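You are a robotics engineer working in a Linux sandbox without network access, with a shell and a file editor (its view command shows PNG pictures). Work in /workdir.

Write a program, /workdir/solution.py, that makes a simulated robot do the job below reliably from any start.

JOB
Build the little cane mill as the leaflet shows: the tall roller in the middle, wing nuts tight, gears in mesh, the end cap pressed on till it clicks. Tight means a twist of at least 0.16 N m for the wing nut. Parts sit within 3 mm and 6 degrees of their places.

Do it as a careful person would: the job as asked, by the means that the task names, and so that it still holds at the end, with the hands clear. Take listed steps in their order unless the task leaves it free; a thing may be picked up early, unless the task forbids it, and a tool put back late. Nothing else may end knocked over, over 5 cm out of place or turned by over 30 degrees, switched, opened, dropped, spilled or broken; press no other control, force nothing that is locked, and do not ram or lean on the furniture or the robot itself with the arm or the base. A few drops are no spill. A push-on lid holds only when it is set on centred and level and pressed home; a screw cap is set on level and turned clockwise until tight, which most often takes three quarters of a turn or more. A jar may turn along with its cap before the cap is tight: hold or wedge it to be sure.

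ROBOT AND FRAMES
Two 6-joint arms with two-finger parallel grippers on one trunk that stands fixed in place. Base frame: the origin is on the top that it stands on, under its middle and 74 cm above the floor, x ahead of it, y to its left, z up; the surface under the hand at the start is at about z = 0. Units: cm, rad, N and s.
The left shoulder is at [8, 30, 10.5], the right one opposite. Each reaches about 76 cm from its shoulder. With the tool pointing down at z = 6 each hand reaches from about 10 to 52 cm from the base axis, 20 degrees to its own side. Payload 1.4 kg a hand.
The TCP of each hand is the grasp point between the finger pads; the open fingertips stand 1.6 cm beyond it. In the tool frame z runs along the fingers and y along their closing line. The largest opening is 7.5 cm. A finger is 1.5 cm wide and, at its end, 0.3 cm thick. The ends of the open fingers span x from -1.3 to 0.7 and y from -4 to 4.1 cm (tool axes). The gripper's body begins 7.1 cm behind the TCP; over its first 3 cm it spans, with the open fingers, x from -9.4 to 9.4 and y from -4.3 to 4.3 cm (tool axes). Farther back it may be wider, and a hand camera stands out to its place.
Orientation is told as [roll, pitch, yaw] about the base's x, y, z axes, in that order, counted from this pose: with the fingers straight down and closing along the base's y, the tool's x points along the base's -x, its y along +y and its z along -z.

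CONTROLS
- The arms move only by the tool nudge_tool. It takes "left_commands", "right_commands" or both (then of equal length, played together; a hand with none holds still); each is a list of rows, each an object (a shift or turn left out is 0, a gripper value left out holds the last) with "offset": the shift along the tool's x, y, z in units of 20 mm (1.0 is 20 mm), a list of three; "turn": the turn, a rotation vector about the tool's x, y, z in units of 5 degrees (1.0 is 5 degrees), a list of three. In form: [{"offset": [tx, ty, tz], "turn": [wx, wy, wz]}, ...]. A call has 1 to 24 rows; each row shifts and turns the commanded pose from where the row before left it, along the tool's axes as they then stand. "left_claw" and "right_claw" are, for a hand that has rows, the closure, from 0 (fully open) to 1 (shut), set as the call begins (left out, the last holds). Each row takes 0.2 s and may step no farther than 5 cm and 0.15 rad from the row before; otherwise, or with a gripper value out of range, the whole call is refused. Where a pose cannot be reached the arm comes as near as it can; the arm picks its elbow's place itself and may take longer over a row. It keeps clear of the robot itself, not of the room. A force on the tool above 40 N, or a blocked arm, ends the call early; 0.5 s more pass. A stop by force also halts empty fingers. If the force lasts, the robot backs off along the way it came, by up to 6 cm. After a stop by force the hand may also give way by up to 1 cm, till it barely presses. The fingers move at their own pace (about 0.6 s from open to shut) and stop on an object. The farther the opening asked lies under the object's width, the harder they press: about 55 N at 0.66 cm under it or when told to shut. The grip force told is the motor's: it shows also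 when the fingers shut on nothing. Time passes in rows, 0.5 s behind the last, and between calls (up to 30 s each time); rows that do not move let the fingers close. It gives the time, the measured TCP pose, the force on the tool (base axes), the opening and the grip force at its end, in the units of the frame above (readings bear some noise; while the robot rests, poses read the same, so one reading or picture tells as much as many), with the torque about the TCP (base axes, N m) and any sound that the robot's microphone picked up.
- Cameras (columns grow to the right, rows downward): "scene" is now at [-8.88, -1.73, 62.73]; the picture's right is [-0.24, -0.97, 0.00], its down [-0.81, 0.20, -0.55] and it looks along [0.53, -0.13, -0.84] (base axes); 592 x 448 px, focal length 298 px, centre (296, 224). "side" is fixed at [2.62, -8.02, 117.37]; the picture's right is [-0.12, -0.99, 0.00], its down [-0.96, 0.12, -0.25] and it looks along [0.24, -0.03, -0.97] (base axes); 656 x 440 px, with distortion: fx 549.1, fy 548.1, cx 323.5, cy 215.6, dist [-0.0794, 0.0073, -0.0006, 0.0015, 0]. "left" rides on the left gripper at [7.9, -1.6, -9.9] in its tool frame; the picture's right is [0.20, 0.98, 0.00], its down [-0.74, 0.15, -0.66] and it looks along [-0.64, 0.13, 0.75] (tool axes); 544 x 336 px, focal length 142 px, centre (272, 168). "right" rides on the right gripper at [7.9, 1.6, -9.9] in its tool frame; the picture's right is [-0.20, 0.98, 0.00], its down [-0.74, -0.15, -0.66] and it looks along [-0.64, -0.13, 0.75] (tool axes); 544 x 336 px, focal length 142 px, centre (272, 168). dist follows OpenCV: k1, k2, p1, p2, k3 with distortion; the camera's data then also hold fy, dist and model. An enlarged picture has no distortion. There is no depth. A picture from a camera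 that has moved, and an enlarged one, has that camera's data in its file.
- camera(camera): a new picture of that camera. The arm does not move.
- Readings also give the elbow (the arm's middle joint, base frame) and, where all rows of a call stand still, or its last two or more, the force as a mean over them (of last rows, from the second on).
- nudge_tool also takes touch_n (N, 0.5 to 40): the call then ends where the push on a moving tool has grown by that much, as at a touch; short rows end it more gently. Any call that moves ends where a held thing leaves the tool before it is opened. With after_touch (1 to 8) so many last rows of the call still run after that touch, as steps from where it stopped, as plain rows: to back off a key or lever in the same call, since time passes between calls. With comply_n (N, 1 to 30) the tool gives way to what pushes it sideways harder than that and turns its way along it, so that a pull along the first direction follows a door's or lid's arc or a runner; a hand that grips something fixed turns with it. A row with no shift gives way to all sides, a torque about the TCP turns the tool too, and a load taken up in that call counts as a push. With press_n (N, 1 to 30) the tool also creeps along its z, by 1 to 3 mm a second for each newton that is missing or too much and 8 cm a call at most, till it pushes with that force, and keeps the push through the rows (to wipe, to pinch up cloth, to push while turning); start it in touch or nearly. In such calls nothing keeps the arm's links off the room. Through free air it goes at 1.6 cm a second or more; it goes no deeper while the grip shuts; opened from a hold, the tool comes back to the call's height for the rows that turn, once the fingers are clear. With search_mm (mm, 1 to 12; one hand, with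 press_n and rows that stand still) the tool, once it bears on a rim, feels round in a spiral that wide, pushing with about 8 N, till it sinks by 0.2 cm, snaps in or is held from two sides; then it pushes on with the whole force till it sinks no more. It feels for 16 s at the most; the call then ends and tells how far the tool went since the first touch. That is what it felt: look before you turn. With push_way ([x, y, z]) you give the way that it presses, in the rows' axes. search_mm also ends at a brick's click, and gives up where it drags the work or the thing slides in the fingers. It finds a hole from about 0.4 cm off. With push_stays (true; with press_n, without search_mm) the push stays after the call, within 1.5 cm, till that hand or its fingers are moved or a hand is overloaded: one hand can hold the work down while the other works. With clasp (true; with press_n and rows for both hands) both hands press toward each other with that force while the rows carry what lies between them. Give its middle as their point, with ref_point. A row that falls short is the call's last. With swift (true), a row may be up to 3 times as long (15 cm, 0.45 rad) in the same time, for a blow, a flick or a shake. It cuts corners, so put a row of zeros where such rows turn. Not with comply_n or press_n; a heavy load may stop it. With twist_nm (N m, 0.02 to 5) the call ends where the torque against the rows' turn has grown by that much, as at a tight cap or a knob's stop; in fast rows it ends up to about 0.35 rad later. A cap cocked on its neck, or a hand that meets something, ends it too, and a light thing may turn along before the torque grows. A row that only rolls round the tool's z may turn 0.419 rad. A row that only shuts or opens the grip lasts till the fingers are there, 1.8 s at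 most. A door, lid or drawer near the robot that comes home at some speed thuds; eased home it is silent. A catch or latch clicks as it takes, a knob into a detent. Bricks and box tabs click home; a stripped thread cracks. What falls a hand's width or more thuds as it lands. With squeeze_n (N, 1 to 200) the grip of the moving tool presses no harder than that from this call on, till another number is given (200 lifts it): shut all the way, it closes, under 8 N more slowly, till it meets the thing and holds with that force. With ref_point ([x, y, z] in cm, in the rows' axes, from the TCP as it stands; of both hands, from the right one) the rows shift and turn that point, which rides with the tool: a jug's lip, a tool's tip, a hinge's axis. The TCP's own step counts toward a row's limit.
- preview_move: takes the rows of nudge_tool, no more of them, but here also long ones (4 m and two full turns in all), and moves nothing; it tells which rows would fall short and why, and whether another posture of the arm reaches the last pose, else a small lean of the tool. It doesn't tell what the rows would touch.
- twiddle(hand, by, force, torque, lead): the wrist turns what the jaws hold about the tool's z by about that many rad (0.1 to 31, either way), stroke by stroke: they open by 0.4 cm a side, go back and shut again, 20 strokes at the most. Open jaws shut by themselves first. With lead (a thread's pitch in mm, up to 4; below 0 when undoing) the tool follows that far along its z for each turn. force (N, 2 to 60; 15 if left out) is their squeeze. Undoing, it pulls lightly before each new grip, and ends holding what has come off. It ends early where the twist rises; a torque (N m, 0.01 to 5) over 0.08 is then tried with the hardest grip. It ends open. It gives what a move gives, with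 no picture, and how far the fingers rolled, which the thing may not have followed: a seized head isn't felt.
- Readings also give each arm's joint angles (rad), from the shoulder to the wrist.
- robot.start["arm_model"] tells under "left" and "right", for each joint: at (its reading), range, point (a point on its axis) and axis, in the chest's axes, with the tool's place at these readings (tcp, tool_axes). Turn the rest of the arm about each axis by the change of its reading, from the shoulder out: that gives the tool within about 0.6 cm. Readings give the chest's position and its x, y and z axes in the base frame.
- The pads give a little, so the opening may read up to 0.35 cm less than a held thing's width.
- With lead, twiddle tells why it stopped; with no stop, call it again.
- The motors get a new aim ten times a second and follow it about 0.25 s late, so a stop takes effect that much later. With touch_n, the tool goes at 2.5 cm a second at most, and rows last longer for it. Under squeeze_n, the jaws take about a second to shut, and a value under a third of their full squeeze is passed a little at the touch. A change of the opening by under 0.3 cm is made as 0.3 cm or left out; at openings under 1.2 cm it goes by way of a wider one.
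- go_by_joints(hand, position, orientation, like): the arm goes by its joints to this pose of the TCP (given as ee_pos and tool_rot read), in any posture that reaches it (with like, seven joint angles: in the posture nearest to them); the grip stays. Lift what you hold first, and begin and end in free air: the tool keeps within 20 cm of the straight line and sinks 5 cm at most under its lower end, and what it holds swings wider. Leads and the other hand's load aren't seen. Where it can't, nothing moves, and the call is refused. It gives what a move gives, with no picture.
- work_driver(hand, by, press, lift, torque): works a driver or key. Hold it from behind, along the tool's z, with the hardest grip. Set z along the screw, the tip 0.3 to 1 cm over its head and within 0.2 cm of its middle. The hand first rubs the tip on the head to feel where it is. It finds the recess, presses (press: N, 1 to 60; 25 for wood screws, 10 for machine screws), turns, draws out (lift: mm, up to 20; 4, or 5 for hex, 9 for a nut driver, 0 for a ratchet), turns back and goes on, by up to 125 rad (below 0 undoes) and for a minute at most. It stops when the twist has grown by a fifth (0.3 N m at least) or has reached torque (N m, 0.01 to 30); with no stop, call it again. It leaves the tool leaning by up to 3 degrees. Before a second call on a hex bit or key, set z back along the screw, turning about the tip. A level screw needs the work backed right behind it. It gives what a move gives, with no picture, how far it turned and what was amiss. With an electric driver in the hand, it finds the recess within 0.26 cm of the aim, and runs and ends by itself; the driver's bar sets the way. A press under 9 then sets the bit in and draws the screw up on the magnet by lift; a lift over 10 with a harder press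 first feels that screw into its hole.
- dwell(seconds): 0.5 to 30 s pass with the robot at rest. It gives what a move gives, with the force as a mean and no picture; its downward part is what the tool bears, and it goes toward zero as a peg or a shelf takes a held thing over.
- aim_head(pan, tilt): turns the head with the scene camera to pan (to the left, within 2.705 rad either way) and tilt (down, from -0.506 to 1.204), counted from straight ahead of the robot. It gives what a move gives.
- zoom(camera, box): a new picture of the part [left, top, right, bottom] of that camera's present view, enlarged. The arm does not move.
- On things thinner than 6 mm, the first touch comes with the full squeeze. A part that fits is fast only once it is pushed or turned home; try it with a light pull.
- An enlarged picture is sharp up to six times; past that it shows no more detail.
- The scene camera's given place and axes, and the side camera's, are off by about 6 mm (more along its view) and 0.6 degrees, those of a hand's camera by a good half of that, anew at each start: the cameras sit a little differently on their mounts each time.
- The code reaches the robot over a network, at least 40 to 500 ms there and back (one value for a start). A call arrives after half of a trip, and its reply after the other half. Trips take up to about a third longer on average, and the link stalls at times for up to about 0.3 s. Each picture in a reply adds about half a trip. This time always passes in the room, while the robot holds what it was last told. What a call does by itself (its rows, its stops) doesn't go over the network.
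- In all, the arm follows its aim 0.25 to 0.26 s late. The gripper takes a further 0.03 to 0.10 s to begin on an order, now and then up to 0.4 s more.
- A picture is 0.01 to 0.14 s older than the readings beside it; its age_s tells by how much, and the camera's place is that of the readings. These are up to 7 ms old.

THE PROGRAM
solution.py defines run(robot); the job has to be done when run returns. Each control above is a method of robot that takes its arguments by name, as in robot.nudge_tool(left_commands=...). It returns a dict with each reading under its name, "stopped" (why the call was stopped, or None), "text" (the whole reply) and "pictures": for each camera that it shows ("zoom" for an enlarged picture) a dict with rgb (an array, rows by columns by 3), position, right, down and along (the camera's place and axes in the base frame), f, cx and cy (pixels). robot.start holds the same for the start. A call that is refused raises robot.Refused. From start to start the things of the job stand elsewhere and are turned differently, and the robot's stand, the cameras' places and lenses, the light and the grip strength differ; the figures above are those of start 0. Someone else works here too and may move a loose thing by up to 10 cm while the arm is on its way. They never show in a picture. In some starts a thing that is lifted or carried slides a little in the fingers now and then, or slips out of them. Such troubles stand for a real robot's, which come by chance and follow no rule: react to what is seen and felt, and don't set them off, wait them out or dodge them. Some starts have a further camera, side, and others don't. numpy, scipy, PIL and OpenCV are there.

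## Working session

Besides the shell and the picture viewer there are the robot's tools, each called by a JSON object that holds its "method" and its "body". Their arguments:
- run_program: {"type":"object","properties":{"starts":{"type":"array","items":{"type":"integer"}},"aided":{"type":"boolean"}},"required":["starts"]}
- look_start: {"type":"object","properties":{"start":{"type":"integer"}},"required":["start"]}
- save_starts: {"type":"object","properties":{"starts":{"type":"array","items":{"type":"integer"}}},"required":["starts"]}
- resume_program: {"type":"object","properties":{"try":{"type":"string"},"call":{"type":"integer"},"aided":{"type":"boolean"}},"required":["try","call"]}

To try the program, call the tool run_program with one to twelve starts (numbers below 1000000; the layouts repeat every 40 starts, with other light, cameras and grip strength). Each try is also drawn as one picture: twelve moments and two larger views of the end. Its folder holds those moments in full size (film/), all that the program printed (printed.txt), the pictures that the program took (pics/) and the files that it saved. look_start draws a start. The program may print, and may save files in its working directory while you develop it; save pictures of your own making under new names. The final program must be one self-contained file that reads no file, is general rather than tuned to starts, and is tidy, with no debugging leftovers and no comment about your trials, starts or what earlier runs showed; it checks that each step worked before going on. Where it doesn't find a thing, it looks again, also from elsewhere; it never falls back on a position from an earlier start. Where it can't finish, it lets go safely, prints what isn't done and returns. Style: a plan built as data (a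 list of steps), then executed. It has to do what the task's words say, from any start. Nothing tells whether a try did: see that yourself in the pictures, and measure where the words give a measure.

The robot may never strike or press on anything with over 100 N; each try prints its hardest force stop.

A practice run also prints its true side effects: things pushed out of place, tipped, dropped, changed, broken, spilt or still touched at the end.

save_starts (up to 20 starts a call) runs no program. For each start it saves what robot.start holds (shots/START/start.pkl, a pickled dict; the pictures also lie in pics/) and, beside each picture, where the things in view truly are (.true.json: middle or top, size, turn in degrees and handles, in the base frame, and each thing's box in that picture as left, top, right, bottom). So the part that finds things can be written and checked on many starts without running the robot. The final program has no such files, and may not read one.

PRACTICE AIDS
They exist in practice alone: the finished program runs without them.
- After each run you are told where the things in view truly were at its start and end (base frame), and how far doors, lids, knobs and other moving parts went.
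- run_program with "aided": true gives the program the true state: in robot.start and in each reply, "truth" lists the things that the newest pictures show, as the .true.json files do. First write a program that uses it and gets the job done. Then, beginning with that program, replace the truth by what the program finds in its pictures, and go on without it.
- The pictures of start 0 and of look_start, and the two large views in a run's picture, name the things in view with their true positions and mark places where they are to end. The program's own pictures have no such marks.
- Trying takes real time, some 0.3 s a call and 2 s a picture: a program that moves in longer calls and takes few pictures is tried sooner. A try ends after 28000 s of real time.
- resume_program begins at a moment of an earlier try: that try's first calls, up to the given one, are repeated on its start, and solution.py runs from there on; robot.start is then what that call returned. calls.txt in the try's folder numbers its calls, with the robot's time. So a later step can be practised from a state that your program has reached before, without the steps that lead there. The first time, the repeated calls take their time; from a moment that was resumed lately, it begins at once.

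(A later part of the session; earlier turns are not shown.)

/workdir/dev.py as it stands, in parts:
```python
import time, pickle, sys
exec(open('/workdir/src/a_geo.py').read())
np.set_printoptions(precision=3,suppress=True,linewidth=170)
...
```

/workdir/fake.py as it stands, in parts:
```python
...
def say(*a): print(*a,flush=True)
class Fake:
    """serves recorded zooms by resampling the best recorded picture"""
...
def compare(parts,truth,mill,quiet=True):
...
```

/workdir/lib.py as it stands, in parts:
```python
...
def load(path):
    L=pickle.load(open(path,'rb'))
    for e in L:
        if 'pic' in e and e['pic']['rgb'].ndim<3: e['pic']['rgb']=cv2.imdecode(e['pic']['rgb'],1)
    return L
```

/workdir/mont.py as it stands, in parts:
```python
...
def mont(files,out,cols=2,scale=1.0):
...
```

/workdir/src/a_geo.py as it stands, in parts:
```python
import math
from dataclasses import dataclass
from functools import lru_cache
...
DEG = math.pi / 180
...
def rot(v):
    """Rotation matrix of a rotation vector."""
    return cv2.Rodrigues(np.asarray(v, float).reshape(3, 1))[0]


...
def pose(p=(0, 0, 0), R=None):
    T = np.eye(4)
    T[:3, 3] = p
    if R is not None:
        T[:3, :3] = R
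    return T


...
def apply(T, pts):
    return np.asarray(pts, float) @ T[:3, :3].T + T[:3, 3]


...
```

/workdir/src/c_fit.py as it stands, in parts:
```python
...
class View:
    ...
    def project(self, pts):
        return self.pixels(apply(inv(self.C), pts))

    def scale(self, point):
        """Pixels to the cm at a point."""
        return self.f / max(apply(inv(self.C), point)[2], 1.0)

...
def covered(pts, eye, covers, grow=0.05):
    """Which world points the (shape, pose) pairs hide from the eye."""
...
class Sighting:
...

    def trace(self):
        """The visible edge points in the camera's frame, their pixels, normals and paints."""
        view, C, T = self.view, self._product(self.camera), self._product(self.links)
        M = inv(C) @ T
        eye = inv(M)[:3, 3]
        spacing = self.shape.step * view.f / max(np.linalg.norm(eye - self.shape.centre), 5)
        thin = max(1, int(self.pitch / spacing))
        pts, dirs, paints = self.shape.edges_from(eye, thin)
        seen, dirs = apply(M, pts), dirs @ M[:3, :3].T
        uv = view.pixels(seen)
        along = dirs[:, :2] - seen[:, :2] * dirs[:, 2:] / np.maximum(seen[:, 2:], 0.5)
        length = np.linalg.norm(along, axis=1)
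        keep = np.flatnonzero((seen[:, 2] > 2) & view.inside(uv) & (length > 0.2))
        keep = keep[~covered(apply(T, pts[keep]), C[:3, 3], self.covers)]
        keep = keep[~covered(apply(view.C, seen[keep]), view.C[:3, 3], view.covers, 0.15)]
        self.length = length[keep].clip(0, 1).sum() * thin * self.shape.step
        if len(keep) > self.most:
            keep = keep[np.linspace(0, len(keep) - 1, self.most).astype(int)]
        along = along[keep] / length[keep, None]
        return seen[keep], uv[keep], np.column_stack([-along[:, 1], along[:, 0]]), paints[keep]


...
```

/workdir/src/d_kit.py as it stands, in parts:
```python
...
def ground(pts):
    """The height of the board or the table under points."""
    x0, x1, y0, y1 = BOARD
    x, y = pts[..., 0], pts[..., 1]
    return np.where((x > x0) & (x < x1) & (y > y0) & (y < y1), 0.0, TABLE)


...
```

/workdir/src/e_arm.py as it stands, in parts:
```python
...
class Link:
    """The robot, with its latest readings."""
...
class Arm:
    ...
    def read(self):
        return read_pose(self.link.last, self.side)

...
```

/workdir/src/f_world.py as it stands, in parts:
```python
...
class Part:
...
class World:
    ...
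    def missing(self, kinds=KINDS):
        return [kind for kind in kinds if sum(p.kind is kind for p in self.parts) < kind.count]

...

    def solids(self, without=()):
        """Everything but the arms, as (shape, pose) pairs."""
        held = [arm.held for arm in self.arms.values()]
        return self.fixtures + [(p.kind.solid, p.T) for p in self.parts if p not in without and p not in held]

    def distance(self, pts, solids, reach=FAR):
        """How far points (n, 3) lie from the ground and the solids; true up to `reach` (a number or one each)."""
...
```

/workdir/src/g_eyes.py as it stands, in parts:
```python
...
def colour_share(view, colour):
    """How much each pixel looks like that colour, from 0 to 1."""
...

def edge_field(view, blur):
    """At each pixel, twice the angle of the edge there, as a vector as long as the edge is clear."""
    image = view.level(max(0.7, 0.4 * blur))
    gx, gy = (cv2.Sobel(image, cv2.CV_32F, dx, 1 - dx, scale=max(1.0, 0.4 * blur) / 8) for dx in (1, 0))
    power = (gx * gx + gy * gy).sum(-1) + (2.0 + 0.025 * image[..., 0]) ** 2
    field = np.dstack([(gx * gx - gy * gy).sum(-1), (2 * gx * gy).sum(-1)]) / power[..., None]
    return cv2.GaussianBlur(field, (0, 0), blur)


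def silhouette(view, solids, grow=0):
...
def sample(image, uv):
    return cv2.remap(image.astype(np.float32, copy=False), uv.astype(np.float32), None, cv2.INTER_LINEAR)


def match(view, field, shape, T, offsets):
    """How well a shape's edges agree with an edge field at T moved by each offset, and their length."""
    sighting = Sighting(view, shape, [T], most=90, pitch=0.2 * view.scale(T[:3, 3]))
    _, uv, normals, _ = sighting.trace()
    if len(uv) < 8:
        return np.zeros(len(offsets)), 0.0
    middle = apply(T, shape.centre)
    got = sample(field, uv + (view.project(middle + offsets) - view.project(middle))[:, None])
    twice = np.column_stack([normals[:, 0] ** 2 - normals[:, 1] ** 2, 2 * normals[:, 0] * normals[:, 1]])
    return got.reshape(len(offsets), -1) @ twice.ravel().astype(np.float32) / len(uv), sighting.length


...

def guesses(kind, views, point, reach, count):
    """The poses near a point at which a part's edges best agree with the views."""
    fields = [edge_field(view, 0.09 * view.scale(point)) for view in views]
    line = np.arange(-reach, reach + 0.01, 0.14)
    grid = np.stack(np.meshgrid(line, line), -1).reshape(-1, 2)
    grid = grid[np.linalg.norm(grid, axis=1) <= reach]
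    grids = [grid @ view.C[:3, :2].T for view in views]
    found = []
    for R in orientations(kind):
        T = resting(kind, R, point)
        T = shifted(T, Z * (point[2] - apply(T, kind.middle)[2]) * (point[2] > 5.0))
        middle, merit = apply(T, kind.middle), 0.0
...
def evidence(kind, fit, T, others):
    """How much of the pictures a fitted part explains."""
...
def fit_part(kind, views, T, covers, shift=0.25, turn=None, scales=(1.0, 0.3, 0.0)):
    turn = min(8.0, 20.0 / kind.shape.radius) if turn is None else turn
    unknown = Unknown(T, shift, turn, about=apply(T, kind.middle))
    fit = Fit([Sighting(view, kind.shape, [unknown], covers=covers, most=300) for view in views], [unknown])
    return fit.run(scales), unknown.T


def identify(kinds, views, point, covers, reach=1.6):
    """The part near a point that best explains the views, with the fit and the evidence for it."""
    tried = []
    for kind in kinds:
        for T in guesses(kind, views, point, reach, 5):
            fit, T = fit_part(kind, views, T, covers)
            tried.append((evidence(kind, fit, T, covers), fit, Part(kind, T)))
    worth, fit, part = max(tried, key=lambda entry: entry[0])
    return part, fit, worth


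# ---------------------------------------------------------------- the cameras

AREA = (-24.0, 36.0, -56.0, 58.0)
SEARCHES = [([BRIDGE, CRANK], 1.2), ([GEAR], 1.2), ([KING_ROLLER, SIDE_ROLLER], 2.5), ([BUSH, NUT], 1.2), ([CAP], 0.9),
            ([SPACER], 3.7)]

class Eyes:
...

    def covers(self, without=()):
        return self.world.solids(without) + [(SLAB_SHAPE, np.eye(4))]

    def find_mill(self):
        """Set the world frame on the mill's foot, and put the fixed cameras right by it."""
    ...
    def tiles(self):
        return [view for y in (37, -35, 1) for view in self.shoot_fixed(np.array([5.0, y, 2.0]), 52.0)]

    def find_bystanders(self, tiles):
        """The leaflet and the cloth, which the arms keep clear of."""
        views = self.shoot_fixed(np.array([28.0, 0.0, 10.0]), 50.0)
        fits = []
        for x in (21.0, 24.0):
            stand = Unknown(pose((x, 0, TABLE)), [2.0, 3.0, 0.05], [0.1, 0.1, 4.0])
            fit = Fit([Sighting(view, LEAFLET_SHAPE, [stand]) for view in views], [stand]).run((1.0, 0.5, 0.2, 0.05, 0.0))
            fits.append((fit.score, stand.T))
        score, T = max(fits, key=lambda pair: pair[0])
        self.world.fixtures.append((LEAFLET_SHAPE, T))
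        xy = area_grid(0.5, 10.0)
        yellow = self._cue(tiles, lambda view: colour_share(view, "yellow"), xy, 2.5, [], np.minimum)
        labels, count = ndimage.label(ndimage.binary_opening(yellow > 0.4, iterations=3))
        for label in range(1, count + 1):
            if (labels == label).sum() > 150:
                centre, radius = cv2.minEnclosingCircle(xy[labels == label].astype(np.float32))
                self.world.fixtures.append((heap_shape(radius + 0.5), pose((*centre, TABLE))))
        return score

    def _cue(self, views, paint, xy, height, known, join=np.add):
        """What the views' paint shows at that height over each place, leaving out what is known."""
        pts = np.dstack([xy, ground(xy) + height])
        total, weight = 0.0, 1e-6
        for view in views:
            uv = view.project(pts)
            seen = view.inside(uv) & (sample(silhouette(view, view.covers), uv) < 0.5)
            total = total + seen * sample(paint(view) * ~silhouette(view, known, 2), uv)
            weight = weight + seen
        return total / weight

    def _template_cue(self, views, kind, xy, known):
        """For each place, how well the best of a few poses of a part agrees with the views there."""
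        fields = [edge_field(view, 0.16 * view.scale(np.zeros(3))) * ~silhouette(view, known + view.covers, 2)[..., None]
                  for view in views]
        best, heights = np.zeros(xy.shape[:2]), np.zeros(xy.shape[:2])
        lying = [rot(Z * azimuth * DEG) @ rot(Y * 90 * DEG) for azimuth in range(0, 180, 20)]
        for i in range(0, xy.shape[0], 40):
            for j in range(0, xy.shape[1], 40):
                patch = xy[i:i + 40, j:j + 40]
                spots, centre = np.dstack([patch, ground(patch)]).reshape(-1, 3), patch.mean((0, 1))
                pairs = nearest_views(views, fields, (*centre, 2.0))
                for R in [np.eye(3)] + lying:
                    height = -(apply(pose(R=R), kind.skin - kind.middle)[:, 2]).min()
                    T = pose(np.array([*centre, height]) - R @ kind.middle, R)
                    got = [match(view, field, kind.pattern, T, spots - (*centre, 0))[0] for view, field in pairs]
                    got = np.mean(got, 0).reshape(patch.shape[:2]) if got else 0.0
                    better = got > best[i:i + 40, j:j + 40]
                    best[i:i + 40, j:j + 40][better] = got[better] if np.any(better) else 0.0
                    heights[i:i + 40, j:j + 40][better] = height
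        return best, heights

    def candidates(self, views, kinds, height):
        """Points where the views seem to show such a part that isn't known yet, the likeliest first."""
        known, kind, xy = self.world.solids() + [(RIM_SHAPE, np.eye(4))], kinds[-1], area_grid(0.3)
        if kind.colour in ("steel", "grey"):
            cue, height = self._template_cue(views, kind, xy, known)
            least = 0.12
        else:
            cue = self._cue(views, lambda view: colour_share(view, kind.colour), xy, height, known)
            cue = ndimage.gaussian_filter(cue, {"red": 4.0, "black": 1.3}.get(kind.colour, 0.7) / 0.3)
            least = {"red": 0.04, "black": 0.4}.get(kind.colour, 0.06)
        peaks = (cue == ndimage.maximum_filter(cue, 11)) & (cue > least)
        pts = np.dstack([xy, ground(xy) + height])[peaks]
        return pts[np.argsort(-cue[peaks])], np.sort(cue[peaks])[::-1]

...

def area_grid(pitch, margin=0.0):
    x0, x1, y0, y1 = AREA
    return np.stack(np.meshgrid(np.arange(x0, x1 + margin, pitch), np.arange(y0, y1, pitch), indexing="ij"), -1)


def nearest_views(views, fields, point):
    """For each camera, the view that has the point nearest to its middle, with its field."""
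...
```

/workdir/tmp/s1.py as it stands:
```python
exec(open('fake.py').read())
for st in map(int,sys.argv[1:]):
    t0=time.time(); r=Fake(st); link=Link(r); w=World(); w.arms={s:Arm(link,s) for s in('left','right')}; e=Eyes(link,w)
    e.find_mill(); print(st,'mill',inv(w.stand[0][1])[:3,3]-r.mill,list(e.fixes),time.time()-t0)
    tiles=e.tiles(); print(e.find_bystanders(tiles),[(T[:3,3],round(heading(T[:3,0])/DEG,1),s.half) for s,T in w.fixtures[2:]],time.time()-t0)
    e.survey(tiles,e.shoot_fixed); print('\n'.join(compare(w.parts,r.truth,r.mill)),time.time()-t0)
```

```bash
cd /workdir && export OMP_NUM_THREADS=1 OPENBLAS_NUM_THREADS=1; (python3 tmp/s1.py 45 46 51 53 56 > tmp/o1.txt 2>&1 &); python3 -m cProfile -o tmp/prof tmp/s1.py 58 65 74 78 > tmp/o2.txt 2>&1; sleep 20; cat tmp/o1.txt tmp/o2.txt | grep -v "^  " | cut -c1-200; cat tmp/o1.txt tmp/o2.txt | grep "^  " | awk '{for(i=1;i<=NF;i++) if($i=="score" && $(i+1)<0.42) print}'; python3 -c "
import pstats; pstats.Stats('tmp/prof').sort_stats('cumtime').print_stats(28)" | tail -30 | cut -c1-130
```

```text
45 mill [0.335 0.317 0.   ] ['scene', 'side'] 3.819780111312866
0.46465334295111355 [(array([21.43 , -1.805, -1.214]), -0.0, array([ 9.5 , 21.  , 12.85])), (array([ 32.  , -37.25,  -1.2 ]), 0.0, array([14.95, 14.95,  5.5 ]))] 6.505046129226685
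MISS king roller [14.  20.   7.7] tilt 0 108.80006265640259
46 mill [0.45  0.597 0.   ] ['scene', 'side'] 3.6971828937530518
0.41127532253966637 [(array([22.986,  0.044, -1.238]), -0.1, array([ 9.5 , 21.  , 12.85])), (array([ 32.5, -37.5,  -1.2]), 0.0, array([15.035, 15.035,  5.5  ]))] 6.635577917098999
MISS king roller [20.   9.7  2.3] tilt 90 93.6819167137146
51 mill [0.082 0.401 0.   ] ['scene', 'side'] 3.6617136001586914
0.45154955437413197 [(array([24.535,  0.348, -1.056]), -5.4, array([ 9.5 , 21.  , 12.85])), (array([ 31.75, -37.  ,  -1.2 ]), 0.0, array([14.205, 14.205,  5.5  ]))] 6.555335283279419
 94.04572200775146
53 mill [ 0.621 -0.155  0.   ] ['scene', 'side'] 3.3710250854492188
0.4786355193829306 [(array([22.234, -1.297, -1.027]), -0.2, array([ 9.5 , 21.  , 12.85])), (array([ 32.009, -40.979,  -1.2  ]), 0.0, array([13.5, 13.5,  5.5]))] 5.9736950397491455
MISS king roller [14.  20.   7.7] tilt 0
EXTRA king roller [19.962 39.693  2.372] 83.9091169834137
56 mill [0.252 0.119 0.   ] ['scene', 'side'] 3.364182710647583
0.4211876738839912 [(array([22.289, -2.142, -1.134]), 1.3, array([ 9.5 , 21.  , 12.85])), (array([ 31.712, -37.156,  -1.2  ]), 0.0, array([13.887, 13.887,  5.5  ]))] 6.115270137786865
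58 mill [ 0.957 -0.483  0.   ] ['scene', 'side'] 3.6599278450012207
0.4451032488284744 [(array([22.122,  1.127, -1.01 ]), 0.5, array([ 9.5 , 21.  , 12.85])), (array([ 32.5, -36. ,  -1.2]), 0.0, array([13.814, 13.814,  5.5  ]))] 6.466784477233887
MISS side roller [14. 29.  6.] tilt 0
EXTRA side roller [23.769 24.997  1.657] 92.65900111198425
65 mill [-0.497 -0.105  0.   ] ['scene', 'side'] 3.930377960205078
0.40547489239347606 [(array([24.611,  0.393, -1.029]), -5.2, array([ 9.5 , 21.  , 12.85])), (array([ 32.25, -37.  ,  -1.2 ]), 0.0, array([14.52, 14.52,  5.5 ]))] 6.9462971687316895
MISS king roller [23.6 10.7  1.1] tilt 90
MISS side roller [14. 29.  6.] tilt 0
EXTRA king roller [-20.96  -55.381  -0.985] 102.3676073551178
74 mill [0.295 0.242 0.   ] ['scene', 'side'] 3.349623918533325
0.47949673637181767 [(array([21.977, -0.008, -1.019]), 0.0, array([ 9.5 , 21.  , 12.85])), (array([ 30.923, -38.577,  -1.2  ]), 0.0, array([13.739, 13.739,  5.5  ]))] 6.03624701499939
MISS king roller [14.  20.   7.7] tilt 0
MISS wing nut [-15.6 -35.1  -0.3] tilt 90 103.99074125289917
78 mill [ 0.044 -0.065  0.   ] ['scene', 'side'] 3.3479690551757812
0.4397226412400514 [(array([25.169,  0.526, -1.022]), -8.0, array([ 9.5 , 21.  , 12.85])), (array([ 32.25, -37.  ,  -1.2 ]), 0.0, array([14.907, 14.907,  5.5  ]))] 6.184789180755615
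MISS side roller [21.2 27.1  4.7] tilt 0 103.10804724693298
   [23.7 23.8  0. ] cue 0.87 gear score 0.16 worth 16.7 [22.892 23.889  3.713] 145
   [24.   27.7   1.11] cue 0.36 side roller score 0.37 worth 12.6 [24.675 27.263  1.667] 100
   [19.2 39.1  5.9] cue 0.24 side roller score 0.39 worth 14.0 [19.138 38.936  5.977] 0
   [-19.5  -46.4    1.11] cue 0.21 king roller score 0.15 worth -3.8 [-16.798 -46.085   1.322] 101
   [-20.7  -44.3    1.11] cue 0.19 king roller score 0.14 worth -4.5 [-22.169 -43.015   1.14 ] 91
   [-15.6   53.5    1.11] cue 0.18 king roller score 0.18 worth -2.5 [-15.091  57.207  -1.419] 88
   [-20.7  -50.3    1.11] cue 0.16 king roller score 0.12 worth -6.0 [-18.767 -49.915  -0.362] 100
   [-12.3   55.3    1.11] cue 0.16 king roller score 0.19 worth -3.2 [-10.134  56.777  -1.089] 90
   [  3.6  -30.2    2.31] cue 0.15 king roller score 0.13 worth -7.7 [  5.034 -27.937   1.301] 92
   [-4.5  55.    1.11] cue 0.15 king roller score 0.16 worth -6.1 [-4.723 57.099 -1.538] 97
   [15.  15.1  1.2] cue 0.76 gear score 0.15 worth -1.1 [16.338 15.13   3.709] 148
   [13.5 33.4  1.2] cue 0.76 gear score 0.11 worth -3.5 [15.558 32.761  1.782] 146
   [  7.2  -45.8    1.11] cue 0.24 king roller score 0.16 worth -3.7 [  6.234 -48.426   2.448] 78
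   [ 10.5  -46.1    1.11] cue 0.21 king roller score 0.17 worth -3.2 [ 10.955 -45.882   1.107] 102
   [-19.8  -35.9    1.11] cue 0.20 king roller score 0.14 worth -4.0 [-19.171 -36.921   2.046] 79
   [-12.6   56.2    1.11] cue 0.17 king roller score 0.15 worth -6.5 [-12.64   56.453   0.399] 80
   [  8.4  -53.9    1.11] cue 0.16 king roller score 0.17 worth -4.6 [ 10.683 -53.709   0.669] 101
   [-12.3   -8.3    2.31] cue 0.16 king roller score 0.14 worth -7.0 [-14.855  -8.144   1.491] 79
   [-20.1  -48.5    1.11] cue 0.26 side roller score 0.15 worth -3.0 [-17.612 -48.856  -0.614] 103
   [-15.9   52.6    1.11] cue 0.19 king roller score 0.12 worth -4.0 [-15.365  55.562   1.489] 104
   [-18.9  -50.6    1.11] cue 0.18 king roller score 0.14 worth -4.0 [-17.974 -50.493   2.115] 80
   [22.5 34.   4.7] cue 0.18 king roller score 0.26 worth 1.6 [20.889 30.468  6.718] 0
   [-18.   55.3  -0.3] cue 0.44 spacer score 0.14 worth -1.2 [-19.236  54.833  -0.514] 92
   [-18.   52.6  -0.3] cue 0.38 spacer score 0.13 worth -1.0 [-19.588  51.854  -0.82 ] 89
   [-14.4  54.7  -0.3] cue 0.35 spacer score 0.10 worth -3.4 [-13.619  54.73   -1.484] 86
   [13.5 24.4  1.2] cue 0.74 gear score 0.11 worth -3.6 [15.681 24.448  2.533] 146
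   [15.6 34.   1.2] cue 0.70 gear score 0.14 worth 0.7 [16.282 35.518  2.762] 145
   [13.5 15.1  1.2] cue 0.61 gear score 0.24 worth 1.7 [14.102 14.854  4.357] 136
   [33.3 50.2  0. ] cue 0.56 gear score 0.13 worth 18.7 [31.321 49.861 -0.209] 144
   [-24.  -50.9   0. ] cue 0.56 gear score 0.11 worth -10.9 [-23.626 -53.152  -1.651] 147
   [33.6 55.3  0. ] cue 0.56 gear score 0.16 worth 16.8 [36.114 56.13  -1.25 ] 145
   [19.2  38.2   2.31] cue 0.26 side roller score 0.40 worth 14.7 [19.192 38.208  2.369] 90
   [-18.3  -51.5    1.11] cue 0.21 king roller score 0.15 worth -3.3 [-19.666 -54.179   1.289] 103
   [23.7  39.4   1.11] cue 0.20 king roller score 0.32 worth 5.9 [19.962 39.693  2.372] 90
   [ -0.3 -46.4   0. ] cue 0.87 gear score 0.38 worth 41.2 [  0.131 -45.76    0.755] 16
   [29.1  36.1   1.11] cue 0.42 king roller score 0.40 worth 17.2 [30.673 36.075  1.16 ] 90
   [23.1 28.6  0. ] cue 0.87 gear score 0.17 worth 24.2 [24.416 28.389  1.878] 18
   [-24.   24.7   0. ] cue 0.62 gear score 0.10 worth -4.8 [-22.723  26.33    0.221] 141
   [-17.1   46.3    1.11] cue 0.20 side roller score 0.14 worth -2.2 [-19.14   44.894   0.983] 90
   [21.  30.4  4.7] cue 0.20 side roller score 0.40 worth 13.7 [21.23  30.494  4.705] 0
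   [22.5 17.5  0. ] cue 0.74 gear score 0.16 worth 13.7 [26.142 18.459 -2.293] 142
   [22.2  8.5  0. ] cue 0.72 gear score 0.29 worth 21.9 [20.974  8.849  1.027] 138
   [ 8.7 31.9  1.2] cue 0.68 gear score 0.14 worth -2.3 [11.04  33.666 -0.66 ] 147
   [ 6.  40.3  1.2] cue 0.66 gear score 0.16 worth -0.3 [ 8.252 42.065  0.117] 178
   [-17.1  -45.8    1.11] cue 0.29 side roller score 0.15 worth -3.1 [-19.193 -47.397   1.073] 91
   [-18.   -53.9    1.11] cue 0.28 king roller score 0.36 worth 2.5 [-20.96  -55.381  -0.985] 86
   [-23.7  -44.9    1.11] cue 0.26 side roller score 0.15 worth -4.1 [-22.785 -46.571   1.89 ] 102
   [-18.9  -50.9    1.11] cue 0.24 side roller score 0.17 worth -1.7 [-19.982 -48.334   4.256] 100
   [-17.1  -39.8    1.11] cue 0.22 side roller score 0.23 worth 0.4 [-14.851 -40.324   4.598] 5
   [-16.8  -41.6    1.11] cue 0.21 side roller score 0.15 worth -2.6 [-14.614 -43.297  -3.033] 88
   [-23.7  -47.     1.11] cue 0.21 side roller score 0.13 worth -4.6 [-22.036 -48.047   2.745] 81
   [-22.5  28.3   0. ] cue 0.89 gear score 0.07 worth 22.1 [-21.838  27.285   0.776] 19
   [-24.  -15.2   0. ] cue 0.83 gear score 0.09 worth -3.4 [-24.168 -13.589  -0.346] 143
   [-18.6  -20.9    1.11] cue 0.21 king roller score 0.18 worth -2.5 [-15.152 -21.674   1.505] 79
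   [-16.8  -20.3    1.11] cue 0.21 king roller score 0.23 worth 0.6 [-14.954 -21.426   0.952] 88
   [-15.3  -28.4    1.11] cue 0.19 king roller score 0.28 worth 3.0 [-14.863 -26.351   0.764] 92
   [-17.7  -24.8    1.11] cue 0.18 king roller score 0.28 worth 3.1 [-14.872 -26.356   0.792] 91
   [-15.3  -41.6    1.11] cue 0.18 king roller score 0.30 worth 1.9 [-14.565 -40.052   1.225] 102
   [-15.3  -23.     1.11] cue 0.17 king roller score 0.22 worth -0.3 [-14.785 -22.472  -0.77 ] 89
   [-16.2   42.1    1.11] cue 0.17 king roller score 0.25 worth 1.8 [-14.891  42.422   0.72 ] 84
   [23.1 25.6  0. ] cue 0.75 gear score 0.16 worth 17.6 [23.624 24.577  0.31 ] 13
   [30.   42.1   1.11] cue 0.34 side roller score 0.41 worth 16.1 [29.928 42.173  1.155] 90
   [21.  27.1  4.7] cue 0.27 side roller score 0.17 worth -3.9 [21.014 23.89   3.274] 104
   [-22.5  -44.9    1.11] cue 0.24 side roller score 0.14 worth -5.7 [-21.534 -42.704   1.959] 100
   [-16.8  -49.4    1.11] cue 0.22 side roller score 0.15 worth -3.3 [-17.986 -51.328   1.667] 99
   [-16.8  -46.4    1.11] cue 0.21 side roller score 0.14 worth -4.1 [-15.808 -45.652   0.526] 78
   [-15.9  -44.6    1.11] cue 0.20 side roller score 0.18 worth -1.6 [-14.948 -42.306   0.978] 90
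   [-19.5  -44.9    1.11] cue 0.20 side roller score 0.14 worth -4.6 [-18.83  -46.839   1.854] 101
   [28.5  21.7   1.11] cue 0.18 side roller score 0.28 worth 1.8 [27.141 23.71  -0.835] 89
    540/1    0.008    0.000  402.715  402.715 {built-in method builtins.exec}
        1    0.014    0.014  402.715  402.715 tmp/s1.py:1(<module>)
        4    0.029    0.007  376.478   94.120 /workdir/src/g_eyes.py:287(survey)
       90    0.024    0.000  288.529    3.206 /workdir/src/g_eyes.py:135(identify)
    97842   81.630    0.001  263.707    0.003 /workdir/src/g_eyes.py:54(match)
      114    2.684    0.024  252.141    2.212 /workdir/src/g_eyes.py:79(guesses)
   101818    8.299    0.000  130.762    0.001 /workdir/src/c_fit.py:101(trace)
  5719854   74.835    0.000   74.835    0.000 {method 'reduce' of 'numpy.ufunc' objects}
      240    0.020    0.000   74.023    0.308 /workdir/src/g_eyes.py:164(shoot)
      240    0.022    0.000   70.520    0.294 /workdir/src/e_arm.py:75(call)
      240   22.675    0.094   70.497    0.294 <string>:13(zoom)
      106    0.002    0.000   64.914    0.612 /workdir/src/g_eyes.py:180(shoot_fixed)
    99661   57.259    0.001   57.259    0.001 {remap}
   101818    9.420    0.000   53.860    0.001 /workdir/src/b_shape.py:129(edges_from)
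    93591    0.293    0.000   53.692    0.001 /workdir/src/g_eyes.py:50(sample)
   203636   15.270    0.000   52.804    0.000 /workdir/src/c_fit.py:50(covered)
   272225   28.240    0.000   44.881    0.000 /workdir/src/b_shape.py:87(crossed)
   110578    0.149    0.000   38.136    0.000 {method 'all' of 'numpy.ndarray' objects}
      594    0.187    0.000   34.799    0.059 /workdir/src/c_fit.py:225(run)
       24    0.009    0.000   33.347    1.389 /workdir/src/g_eyes.py:273(candidates)
        8    0.507    0.063   31.929    3.991 /workdir/src/g_eyes.py:252(_template_cue)
      570    0.013    0.000   30.120    0.053 /workdir/src/g_eyes.py:128(fit_part)
     1828    0.262    0.000   21.024    0.012 /workdir/src/c_fit.py:180(_measure)
  2620033    1.491    0.000   19.718    0.000 {method 'sum' of 'numpy.ndarray' objects}
        4    0.004    0.001   13.362    3.340 /workdir/src/g_eyes.py:186(find_mill)
```

```bash
cd /workdir && cat > tmp/v1.py <<'E'
exec(open('fake.py').read())
ims=[]
for st,names in ((45,['king roller']),(46,['king roller']),(58,['side roller']),(65,['king roller']),(78,['side roller']),(74,['wing nut'])):
    L=load('runs/011_start%d/data.pkl'%st)
    es=[e for e in L if e['tag']=='far:'+names[0]]
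    tr=[t for t in L[-1]['truth'] if t['name']==names[0]]
    k=0
    if st==58: k=[i for i,t in enumerate(tr) if t['tilt']==0 and abs(t['centre'][0]-46.5)<.3][0]
    if st==78: k=[i for i,t in enumerate(tr) if abs(t['centre'][0]-53.7)<.3][0]
    if st==74: k=[i for i,t in enumerate(tr) if t['tilt']==90][0]
    for e in es[2*k:2*k+2]: ims.append(e['pic']['rgb'][:440,80:520,::-1])
mont(ims,'tmp/a.png',4,0.7)
E
python3 tmp/v1.py
```

```text
(no output)
```

View /workdir/tmp/a.png

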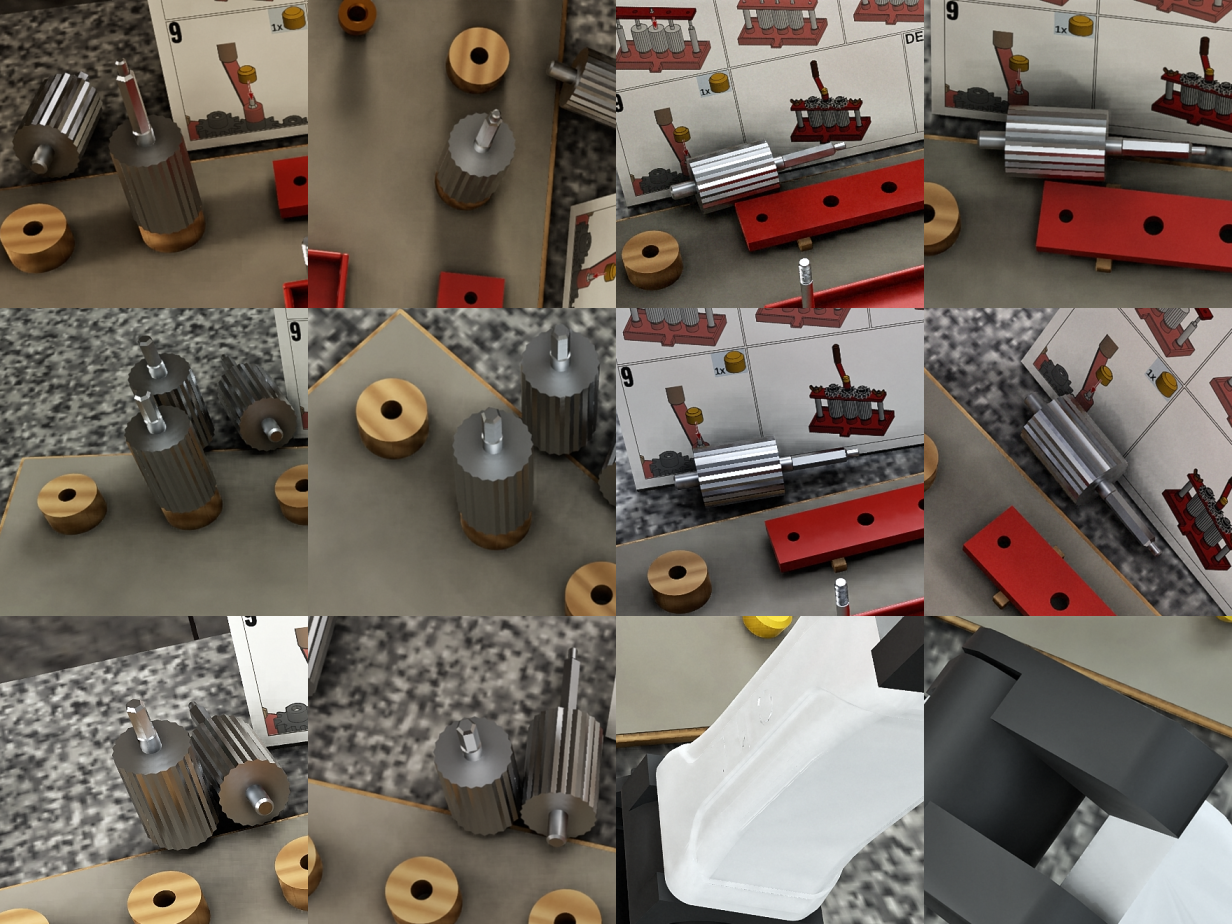

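```bash
cd /workdir && python3 - <<'E'
p='src/g_eyes.py'; s=open(p).read()
s=s.replace('''    power = (gx * gx + gy * gy).sum(-1) + (2.0 + 0.025 * image[..., 0]) ** 2
    field = np.dstack([(gx * gx - gy * gy).sum(-1), (2 * gx * gy).sum(-1)]) / power[..., None]
    return cv2.GaussianBlur(field, (0, 0), blur)
''','''    xx, yy, xy = (cv2.transform(product, np.ones((1, 3))) for product in (gx * gx, gy * gy, gx * gy))
    power = xx + yy + (0.9 + 0.014 * image[..., 0]) ** 2
    field = np.dstack([xx - yy, 2 * xy]) * (~silhouette(view, known + view.covers, 2) / power)[..., None]
    return cv2.GaussianBlur(field, (0, 0), blur)
''').replace("def edge_field(view, blur):","def edge_field(view, blur, known):")
s=s.replace('''    got = sample(field, uv + (view.project(middle + offsets) - view.project(middle))[:, None])
''','''    uv, shifts = uv.astype(np.float32), (view.project(middle + offsets) - view.project(middle)).astype(np.float32)
    got = cv2.remap(field, shifts[:, :1] + uv[:, 0], shifts[:, 1:] + uv[:, 1], cv2.INTER_NEAREST)
''')
s=s.replace("most=90, pitch=0.2 * view.scale(T[:3, 3]))\n    _, uv, normals, _ = sighting.trace()","most=90, pitch=0.25 * view.scale(T[:3, 3]))\n    _, uv, normals, _ = sighting.trace(False)")
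s=s.replace("def guesses(kind, views, point, reach, count):","def guesses(kind, views, point, reach, known, count=5):").replace("edge_field(view, 0.09 * view.scale(point)) for","edge_field(view, 0.09 * view.scale(point), known) for")
s=s.replace("line = np.arange(-reach, reach + 0.01, 0.14)","line = np.arange(-reach, reach + 0.01, 0.1 + 0.03 * reach)")
a=s.index("def identify("); b=s.index("# ---------------------------------------------------------------- the cameras")
s=s[:a]+'''def identify(world, kinds, views, point, reach):
    """The part near a point that best explains the views, with the fit's score and the evidence for it."""
    covers, known, tried = world.covers(), world.solids(fixtures=False), []
    for kind in kinds:
        for T in guesses(kind, views, point, reach, known):
            fit, T = fit_part(kind, views, T, covers)
            skin = apply(T, kind.skin)
            amiss = max(-world.distance(skin, known).min(), world.distance(skin, world.solids()).min())
            tried.append((evidence(kind, fit, T, covers) - 15 * max(amiss - 0.4, 0), fit.score, Part(kind, T)))
    return max(tried, key=lambda entry: entry[0])


'''+s[b:]
s=s.replace('''SEARCHES = [([BRIDGE, CRANK], 1.2), ([GEAR], 1.2), ([KING_ROLLER, SIDE_ROLLER], 2.5), ([BUSH, NUT], 1.2), ([CAP], 0.9),
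            ([SPACER], 3.7)]''','''SEARCHES = [[BRIDGE, CRANK], [BUSH, NUT], [CAP], [KING_ROLLER, SIDE_ROLLER], [GEAR], [SPACER]]''')
s=s.replace('''    def covers(self, without=()):
        return self.world.solids(without) + [(SLAB_SHAPE, np.eye(4))]

''','')
s=s.replace("AREA = (-24.0,","AREA = (-22.0,")
s=s.replace("xy, 2.5, [], np.minimum)","xy, 2.5, [])").replace("height, known, join=np.add)","height, known)")
s=s.replace("sample(silhouette(view, view.covers), uv)","sample(silhouette(view, view.covers, 12), uv)")
a=s.index("    def _template_cue("); b=s.index("def area_grid")
s=s[:a]+'''    def _template_cue(self, views, kind, xy):
        """For each place, how well the best of a few poses of a part agrees with the views, and its height."""
        known = self.world.solids(fixtures=False) + [(FOOT_SHAPE, np.eye(4)), (RIM_SHAPE, np.eye(4))]
        fields = [edge_field(view, 0.16 * view.scale(np.zeros(3)), known)
                  * ~silhouette(view, view.covers, 25)[..., None] for view in views]
        best, heights = np.zeros(xy.shape[:2]), np.zeros(xy.shape[:2])
        turns = [np.eye(3)] + [rot(Z * azimuth * DEG) @ rot(Y * 90 * DEG) for azimuth in range(0, 180, 20)]
        for i, j in itertools.product(range(0, xy.shape[0], 40), range(0, xy.shape[1], 40)):
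            patch, cells = xy[i:i + 40, j:j + 40], np.s_[i:i + 40, j:j + 40]
            centre = np.array([*patch.mean((0, 1)), 0.0])
            offsets = np.dstack([patch, ground(patch)]).reshape(-1, 3) - centre
            pairs = nearest_views(views, fields, centre)
            for R in turns if pairs else ():
                height = -((kind.skin - kind.middle) @ R[2]).min()
                T = pose(centre + Z * height - R @ kind.middle, R)
                each = np.array([match(view, field, kind.pattern, T, offsets)[0] for view, field in pairs])
                got = (each.mean(0) + each.max(0)).reshape(patch.shape[:2]) / 2
                heights[cells] = np.where(got > best[cells], height, heights[cells])
                best[cells] = np.maximum(got, best[cells])
        return best, heights

    def candidates(self, views, kind):
        """Points where the views seem to show such a part that isn't known yet, the likeliest first."""
        xy, height = area_grid(0.3), 1.2
        if kind.colour in ("steel", "grey"):
            cue, height = self._template_cue(views, kind, xy)
            least = 0.15
        else:
            known = self.world.solids() + [(RIM_SHAPE, np.eye(4))]
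            blur, least = {"red": (4.0, 0.04), "black": (1.3, 0.4)}.get(kind.colour, (0.7, 0.06))
            cue = self._cue(views, lambda view: colour_share(view, kind.colour), xy, height, known)
            cue = ndimage.gaussian_filter(cue, blur / 0.3)
        peaks = (cue == ndimage.maximum_filter(cue, 11)) & (cue > least)
        pts = np.dstack([xy, ground(xy) + height])[peaks][np.argsort(-cue[peaks])]
        return pts[self.world.distance(pts, self.world.solids()) > 0.4]

    def survey(self, views, close_up):
        """Find the parts that aren't known yet; close_up(point, height) gives views of a point."""
        for kinds in SEARCHES:
            checked, doubtful, points = [], [], None
            while self.world.missing(kinds) and len(checked) < 9:
                if points is None:
                    points = list(self.candidates(views, kinds[-1]))
                points = [p for p in points if all(np.linalg.norm(p - q) > 1.5 for q in checked)]
                if not points:
                    break
                checked.append(points[0])
                wanted, size = self.world.missing(kinds), max(kind.shape.radius for kind in kinds)
                worth, score, part = identify(self.world, wanted, close_up(points[0], 2 * size + 6), points[0],
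                                              1.2 + 0.25 * size)
                say("  ", points[0], part.kind.name, "score %.2f worth %.1f" % (score, worth), part.middle, "%.0f" % (part.tilt / DEG))
                if score > 0.36 and worth > 9:
                    self.world.parts.append(part)
                    points = None
                elif score > 0.28 and worth > 5:
                    doubtful.append((worth, part))
            for _, part in sorted(doubtful, key=lambda pair: -pair[0]):
                apart = all(np.linalg.norm(part.middle - other.middle) > 2.0 for other in self.world.parts)
                if apart and self.world.missing([part.kind]):
                    self.world.parts.append(part)


'''+s[b:]
open(p,'w').write(s)
p='src/c_fit.py'; s=open(p).read()
s=s.replace("def trace(self):","def trace(self, hide=True):")
s=s.replace('''        keep = keep[~covered(apply(T, pts[keep]), C[:3, 3], self.covers)]
        keep = keep[~covered(apply(view.C, seen[keep]), view.C[:3, 3], view.covers, 0.15)]
''','''        if hide:
            keep = keep[~covered(apply(T, pts[keep]), C[:3, 3], self.covers)]
            keep = keep[~covered(apply(view.C, seen[keep]), view.C[:3, 3], view.covers, 0.15)]
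''')
open(p,'w').write(s)
p='src/f_world.py'; s=open(p).read()
s=s.replace('''    def solids(self, without=()):''','''    def solids(self, without=(), fixtures=True):''')
s=s.replace('''        return self.fixtures + [(p.kind.solid, p.T) for p in self.parts if p not in without and p not in held]
''','''        parts = [(p.kind.solid, p.T) for p in self.parts if p not in without and p not in held]
        return parts + self.fixtures if fixtures else parts

    def covers(self, without=()):
        return self.solids(without) + [(SLAB_SHAPE, np.eye(4))]
''')
open(p,'w').write(s)
p='src/a_geo.py'; s=open(p).read()
s=s.replace("import math\n","import itertools\nimport math\n")
open(p,'w').write(s)
E
cat > tmp/s1.py <<'E'
exec(open('fake.py').read())
for st in map(int,sys.argv[1:]):
    t0=time.time(); r=Fake(st); link=Link(r); w=World(); w.arms={s:Arm(link,s) for s in('left','right')}; e=Eyes(link,w)
    e.find_mill(); tiles=e.tiles(); e.find_bystanders(tiles)
    e.survey(tiles,e.shoot_fixed); print(st,compare(w.parts,r.truth,r.mill),'%.0f s'%(time.time()-t0))
E
export OMP_NUM_THREADS=1 OPENBLAS_NUM_THREADS=1; python3 tmp/s1.py 44 45 46 51 53 > tmp/o1.txt 2>&1 & python3 tmp/s1.py 56 58 65 74 78 > tmp/o2.txt 2>&1; wait; cat tmp/o1.txt tmp/o2.txt | awk '!/^  /{print} /^  /{for(i=1;i<=NF;i++) if($i=="score" && $(i+1)<0.38) print}' | cut -c1-200 | head -40
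```

```text
   [14.3 19.3  5.9] side roller score 0.17 worth -4.5 [14.204 19.499  2.831] 82
   [14.3 36.4  5.9] side roller score 0.18 worth -3.2 [14.359 35.127  9.174] 98
   [-0.7  53.5   1.11] side roller score 0.37 worth 13.5 [ 0.032 53.351  1.119] 90
44 [] 48 s
   [-15.7 -36.2   0. ] end cap score 0.12 worth -5.9 [-14.647 -36.204   0.645] 96
   [23.9  27.7   1.11] side roller score 0.37 worth 12.6 [24.676 27.264  1.664] 100
45 ['MISS end cap [-15.9 -36.2  -0.4] tilt 180'] 47 s
   [-15.1 -40.7   0. ] bush score 0.35 worth 2.8 [-13.461 -40.43    1.116] 80
   [22.1 31.9  0. ] wing nut score 0.24 worth -1.7 [20.197 31.919  1.287] 90
   [ -4.9 -44.6   0. ] wing nut score 0.17 worth -5.1 [ -3.14  -44.946   0.984] 102
   [13.7 33.4  1.2] gear score 0.11 worth -4.6 [12.391 30.822  3.434] 142
   [14.6 15.1  1.2] gear score 0.11 worth -4.7 [14.479 16.669  1.605] 146
46 ['MISS wing nut [-15.3 -40.7  -0.4] tilt 125', 'end cap [ -4.  -45.5  -0.4] d [-0.32  0.45  1.26] tilt 0+2'] 49 s
   [-10.  -38.6   1.2] wing nut score 0.12 worth -19.4 [ -9.401 -37.374   2.85 ] 24
   [22.4 31.3  0. ] wing nut score 0.22 worth -2.8 [20.307 30.297  0.846] 90
   [21.8 38.5  0. ] wing nut score 0.22 worth -3.1 [21.026 37.237  1.799] 89
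51 ['MISS wing nut [-10.2 -39.5   1.1] tilt 0'] 47 s
   [-15.7 -22.7   0. ] wing nut score 0.19 worth -4.4 [-14.488 -22.822   0.166] 94
   [ -9.4 -33.8   1.2] wing nut score 0.15 worth -10.5 [ -8.314 -33.122   3.12 ] 95
   [15.5 44.5  0. ] wing nut score 0.16 worth -2.3 [14.332 43.403  1.615] 57
   [ 23.9 -28.1   0. ] end cap score 0.15 worth 0.5 [ 24.595 -28.716  -0.395] 43
   [ -8.8 -34.1   1.2] end cap score 0.17 worth -11.6 [ -8.64  -33.858   2.218] 90
   [  4.1 -47.    0. ] gear score 0.13 worth 2.5 [  5.438 -45.833   2.137] 142
   [13.1 24.4  1.2] gear score 0.10 worth -4.9 [11.849 25.619  2.198] 146
   [13.4 15.1  1.2] gear score 0.08 worth -6.0 [12.962 13.176  2.792] 144
   [35.9 55.3  0. ] gear score 0.16 worth 21.5 [33.706 55.311  0.595] 145
   [14.  33.7  1.2] gear score 0.10 worth -5.0 [14.02  31.715  1.406] 144
   [33.2 50.2  0. ] gear score 0.15 worth 16.3 [34.215 51.198  1.106] 143
   [-7.9 -4.4  1.2] gear score 0.10 worth -4.3 [-6.385 -2.66   1.579] 146
53 ['MISS iron gear [  5.9 -47.7   0. ] tilt 0', 'MISS wing nut [-15.6 -23.3  -0.3] tilt 90', 'MISS wing nut [ -8.8 -34.2   1.1] tilt 0', 'MISS end cap [ -5.  -41.1   0.8] tilt 0'] 53 s
   [25.4 29.5  0. ] wing nut score 0.20 worth -7.4 [25.957 30.978  0.108] 92
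56 [] 49 s
58 [] 45 s
   [-13.9 -37.1   0. ] wing nut score 0.26 worth -1.0 [-12.353 -37.051   0.842] 48
   [ -6.4 -45.2   0. ] end cap score 0.31 worth 3.0 [ -6.651 -44.407   1.773] 49
   [  2.3 -40.4   1.2] gear score 0.14 worth -1.5 [  3.523 -38.876   2.294] 142
   [ 9.2 31.3  1.2] gear score 0.10 worth -8.1 [ 9.758 30.624  1.054] 145
   [22.7 19.   0. ] gear score 0.15 worth 15.2 [23.501 20.34   0.5  ] 147
   [21.8  6.7  0. ] gear score 0.27 worth 15.5 [20.243  6.769  3.103] 138
   [13.4 24.1  1.2] gear score 0.11 worth -4.6 [13.865 21.863  1.605] 146
```

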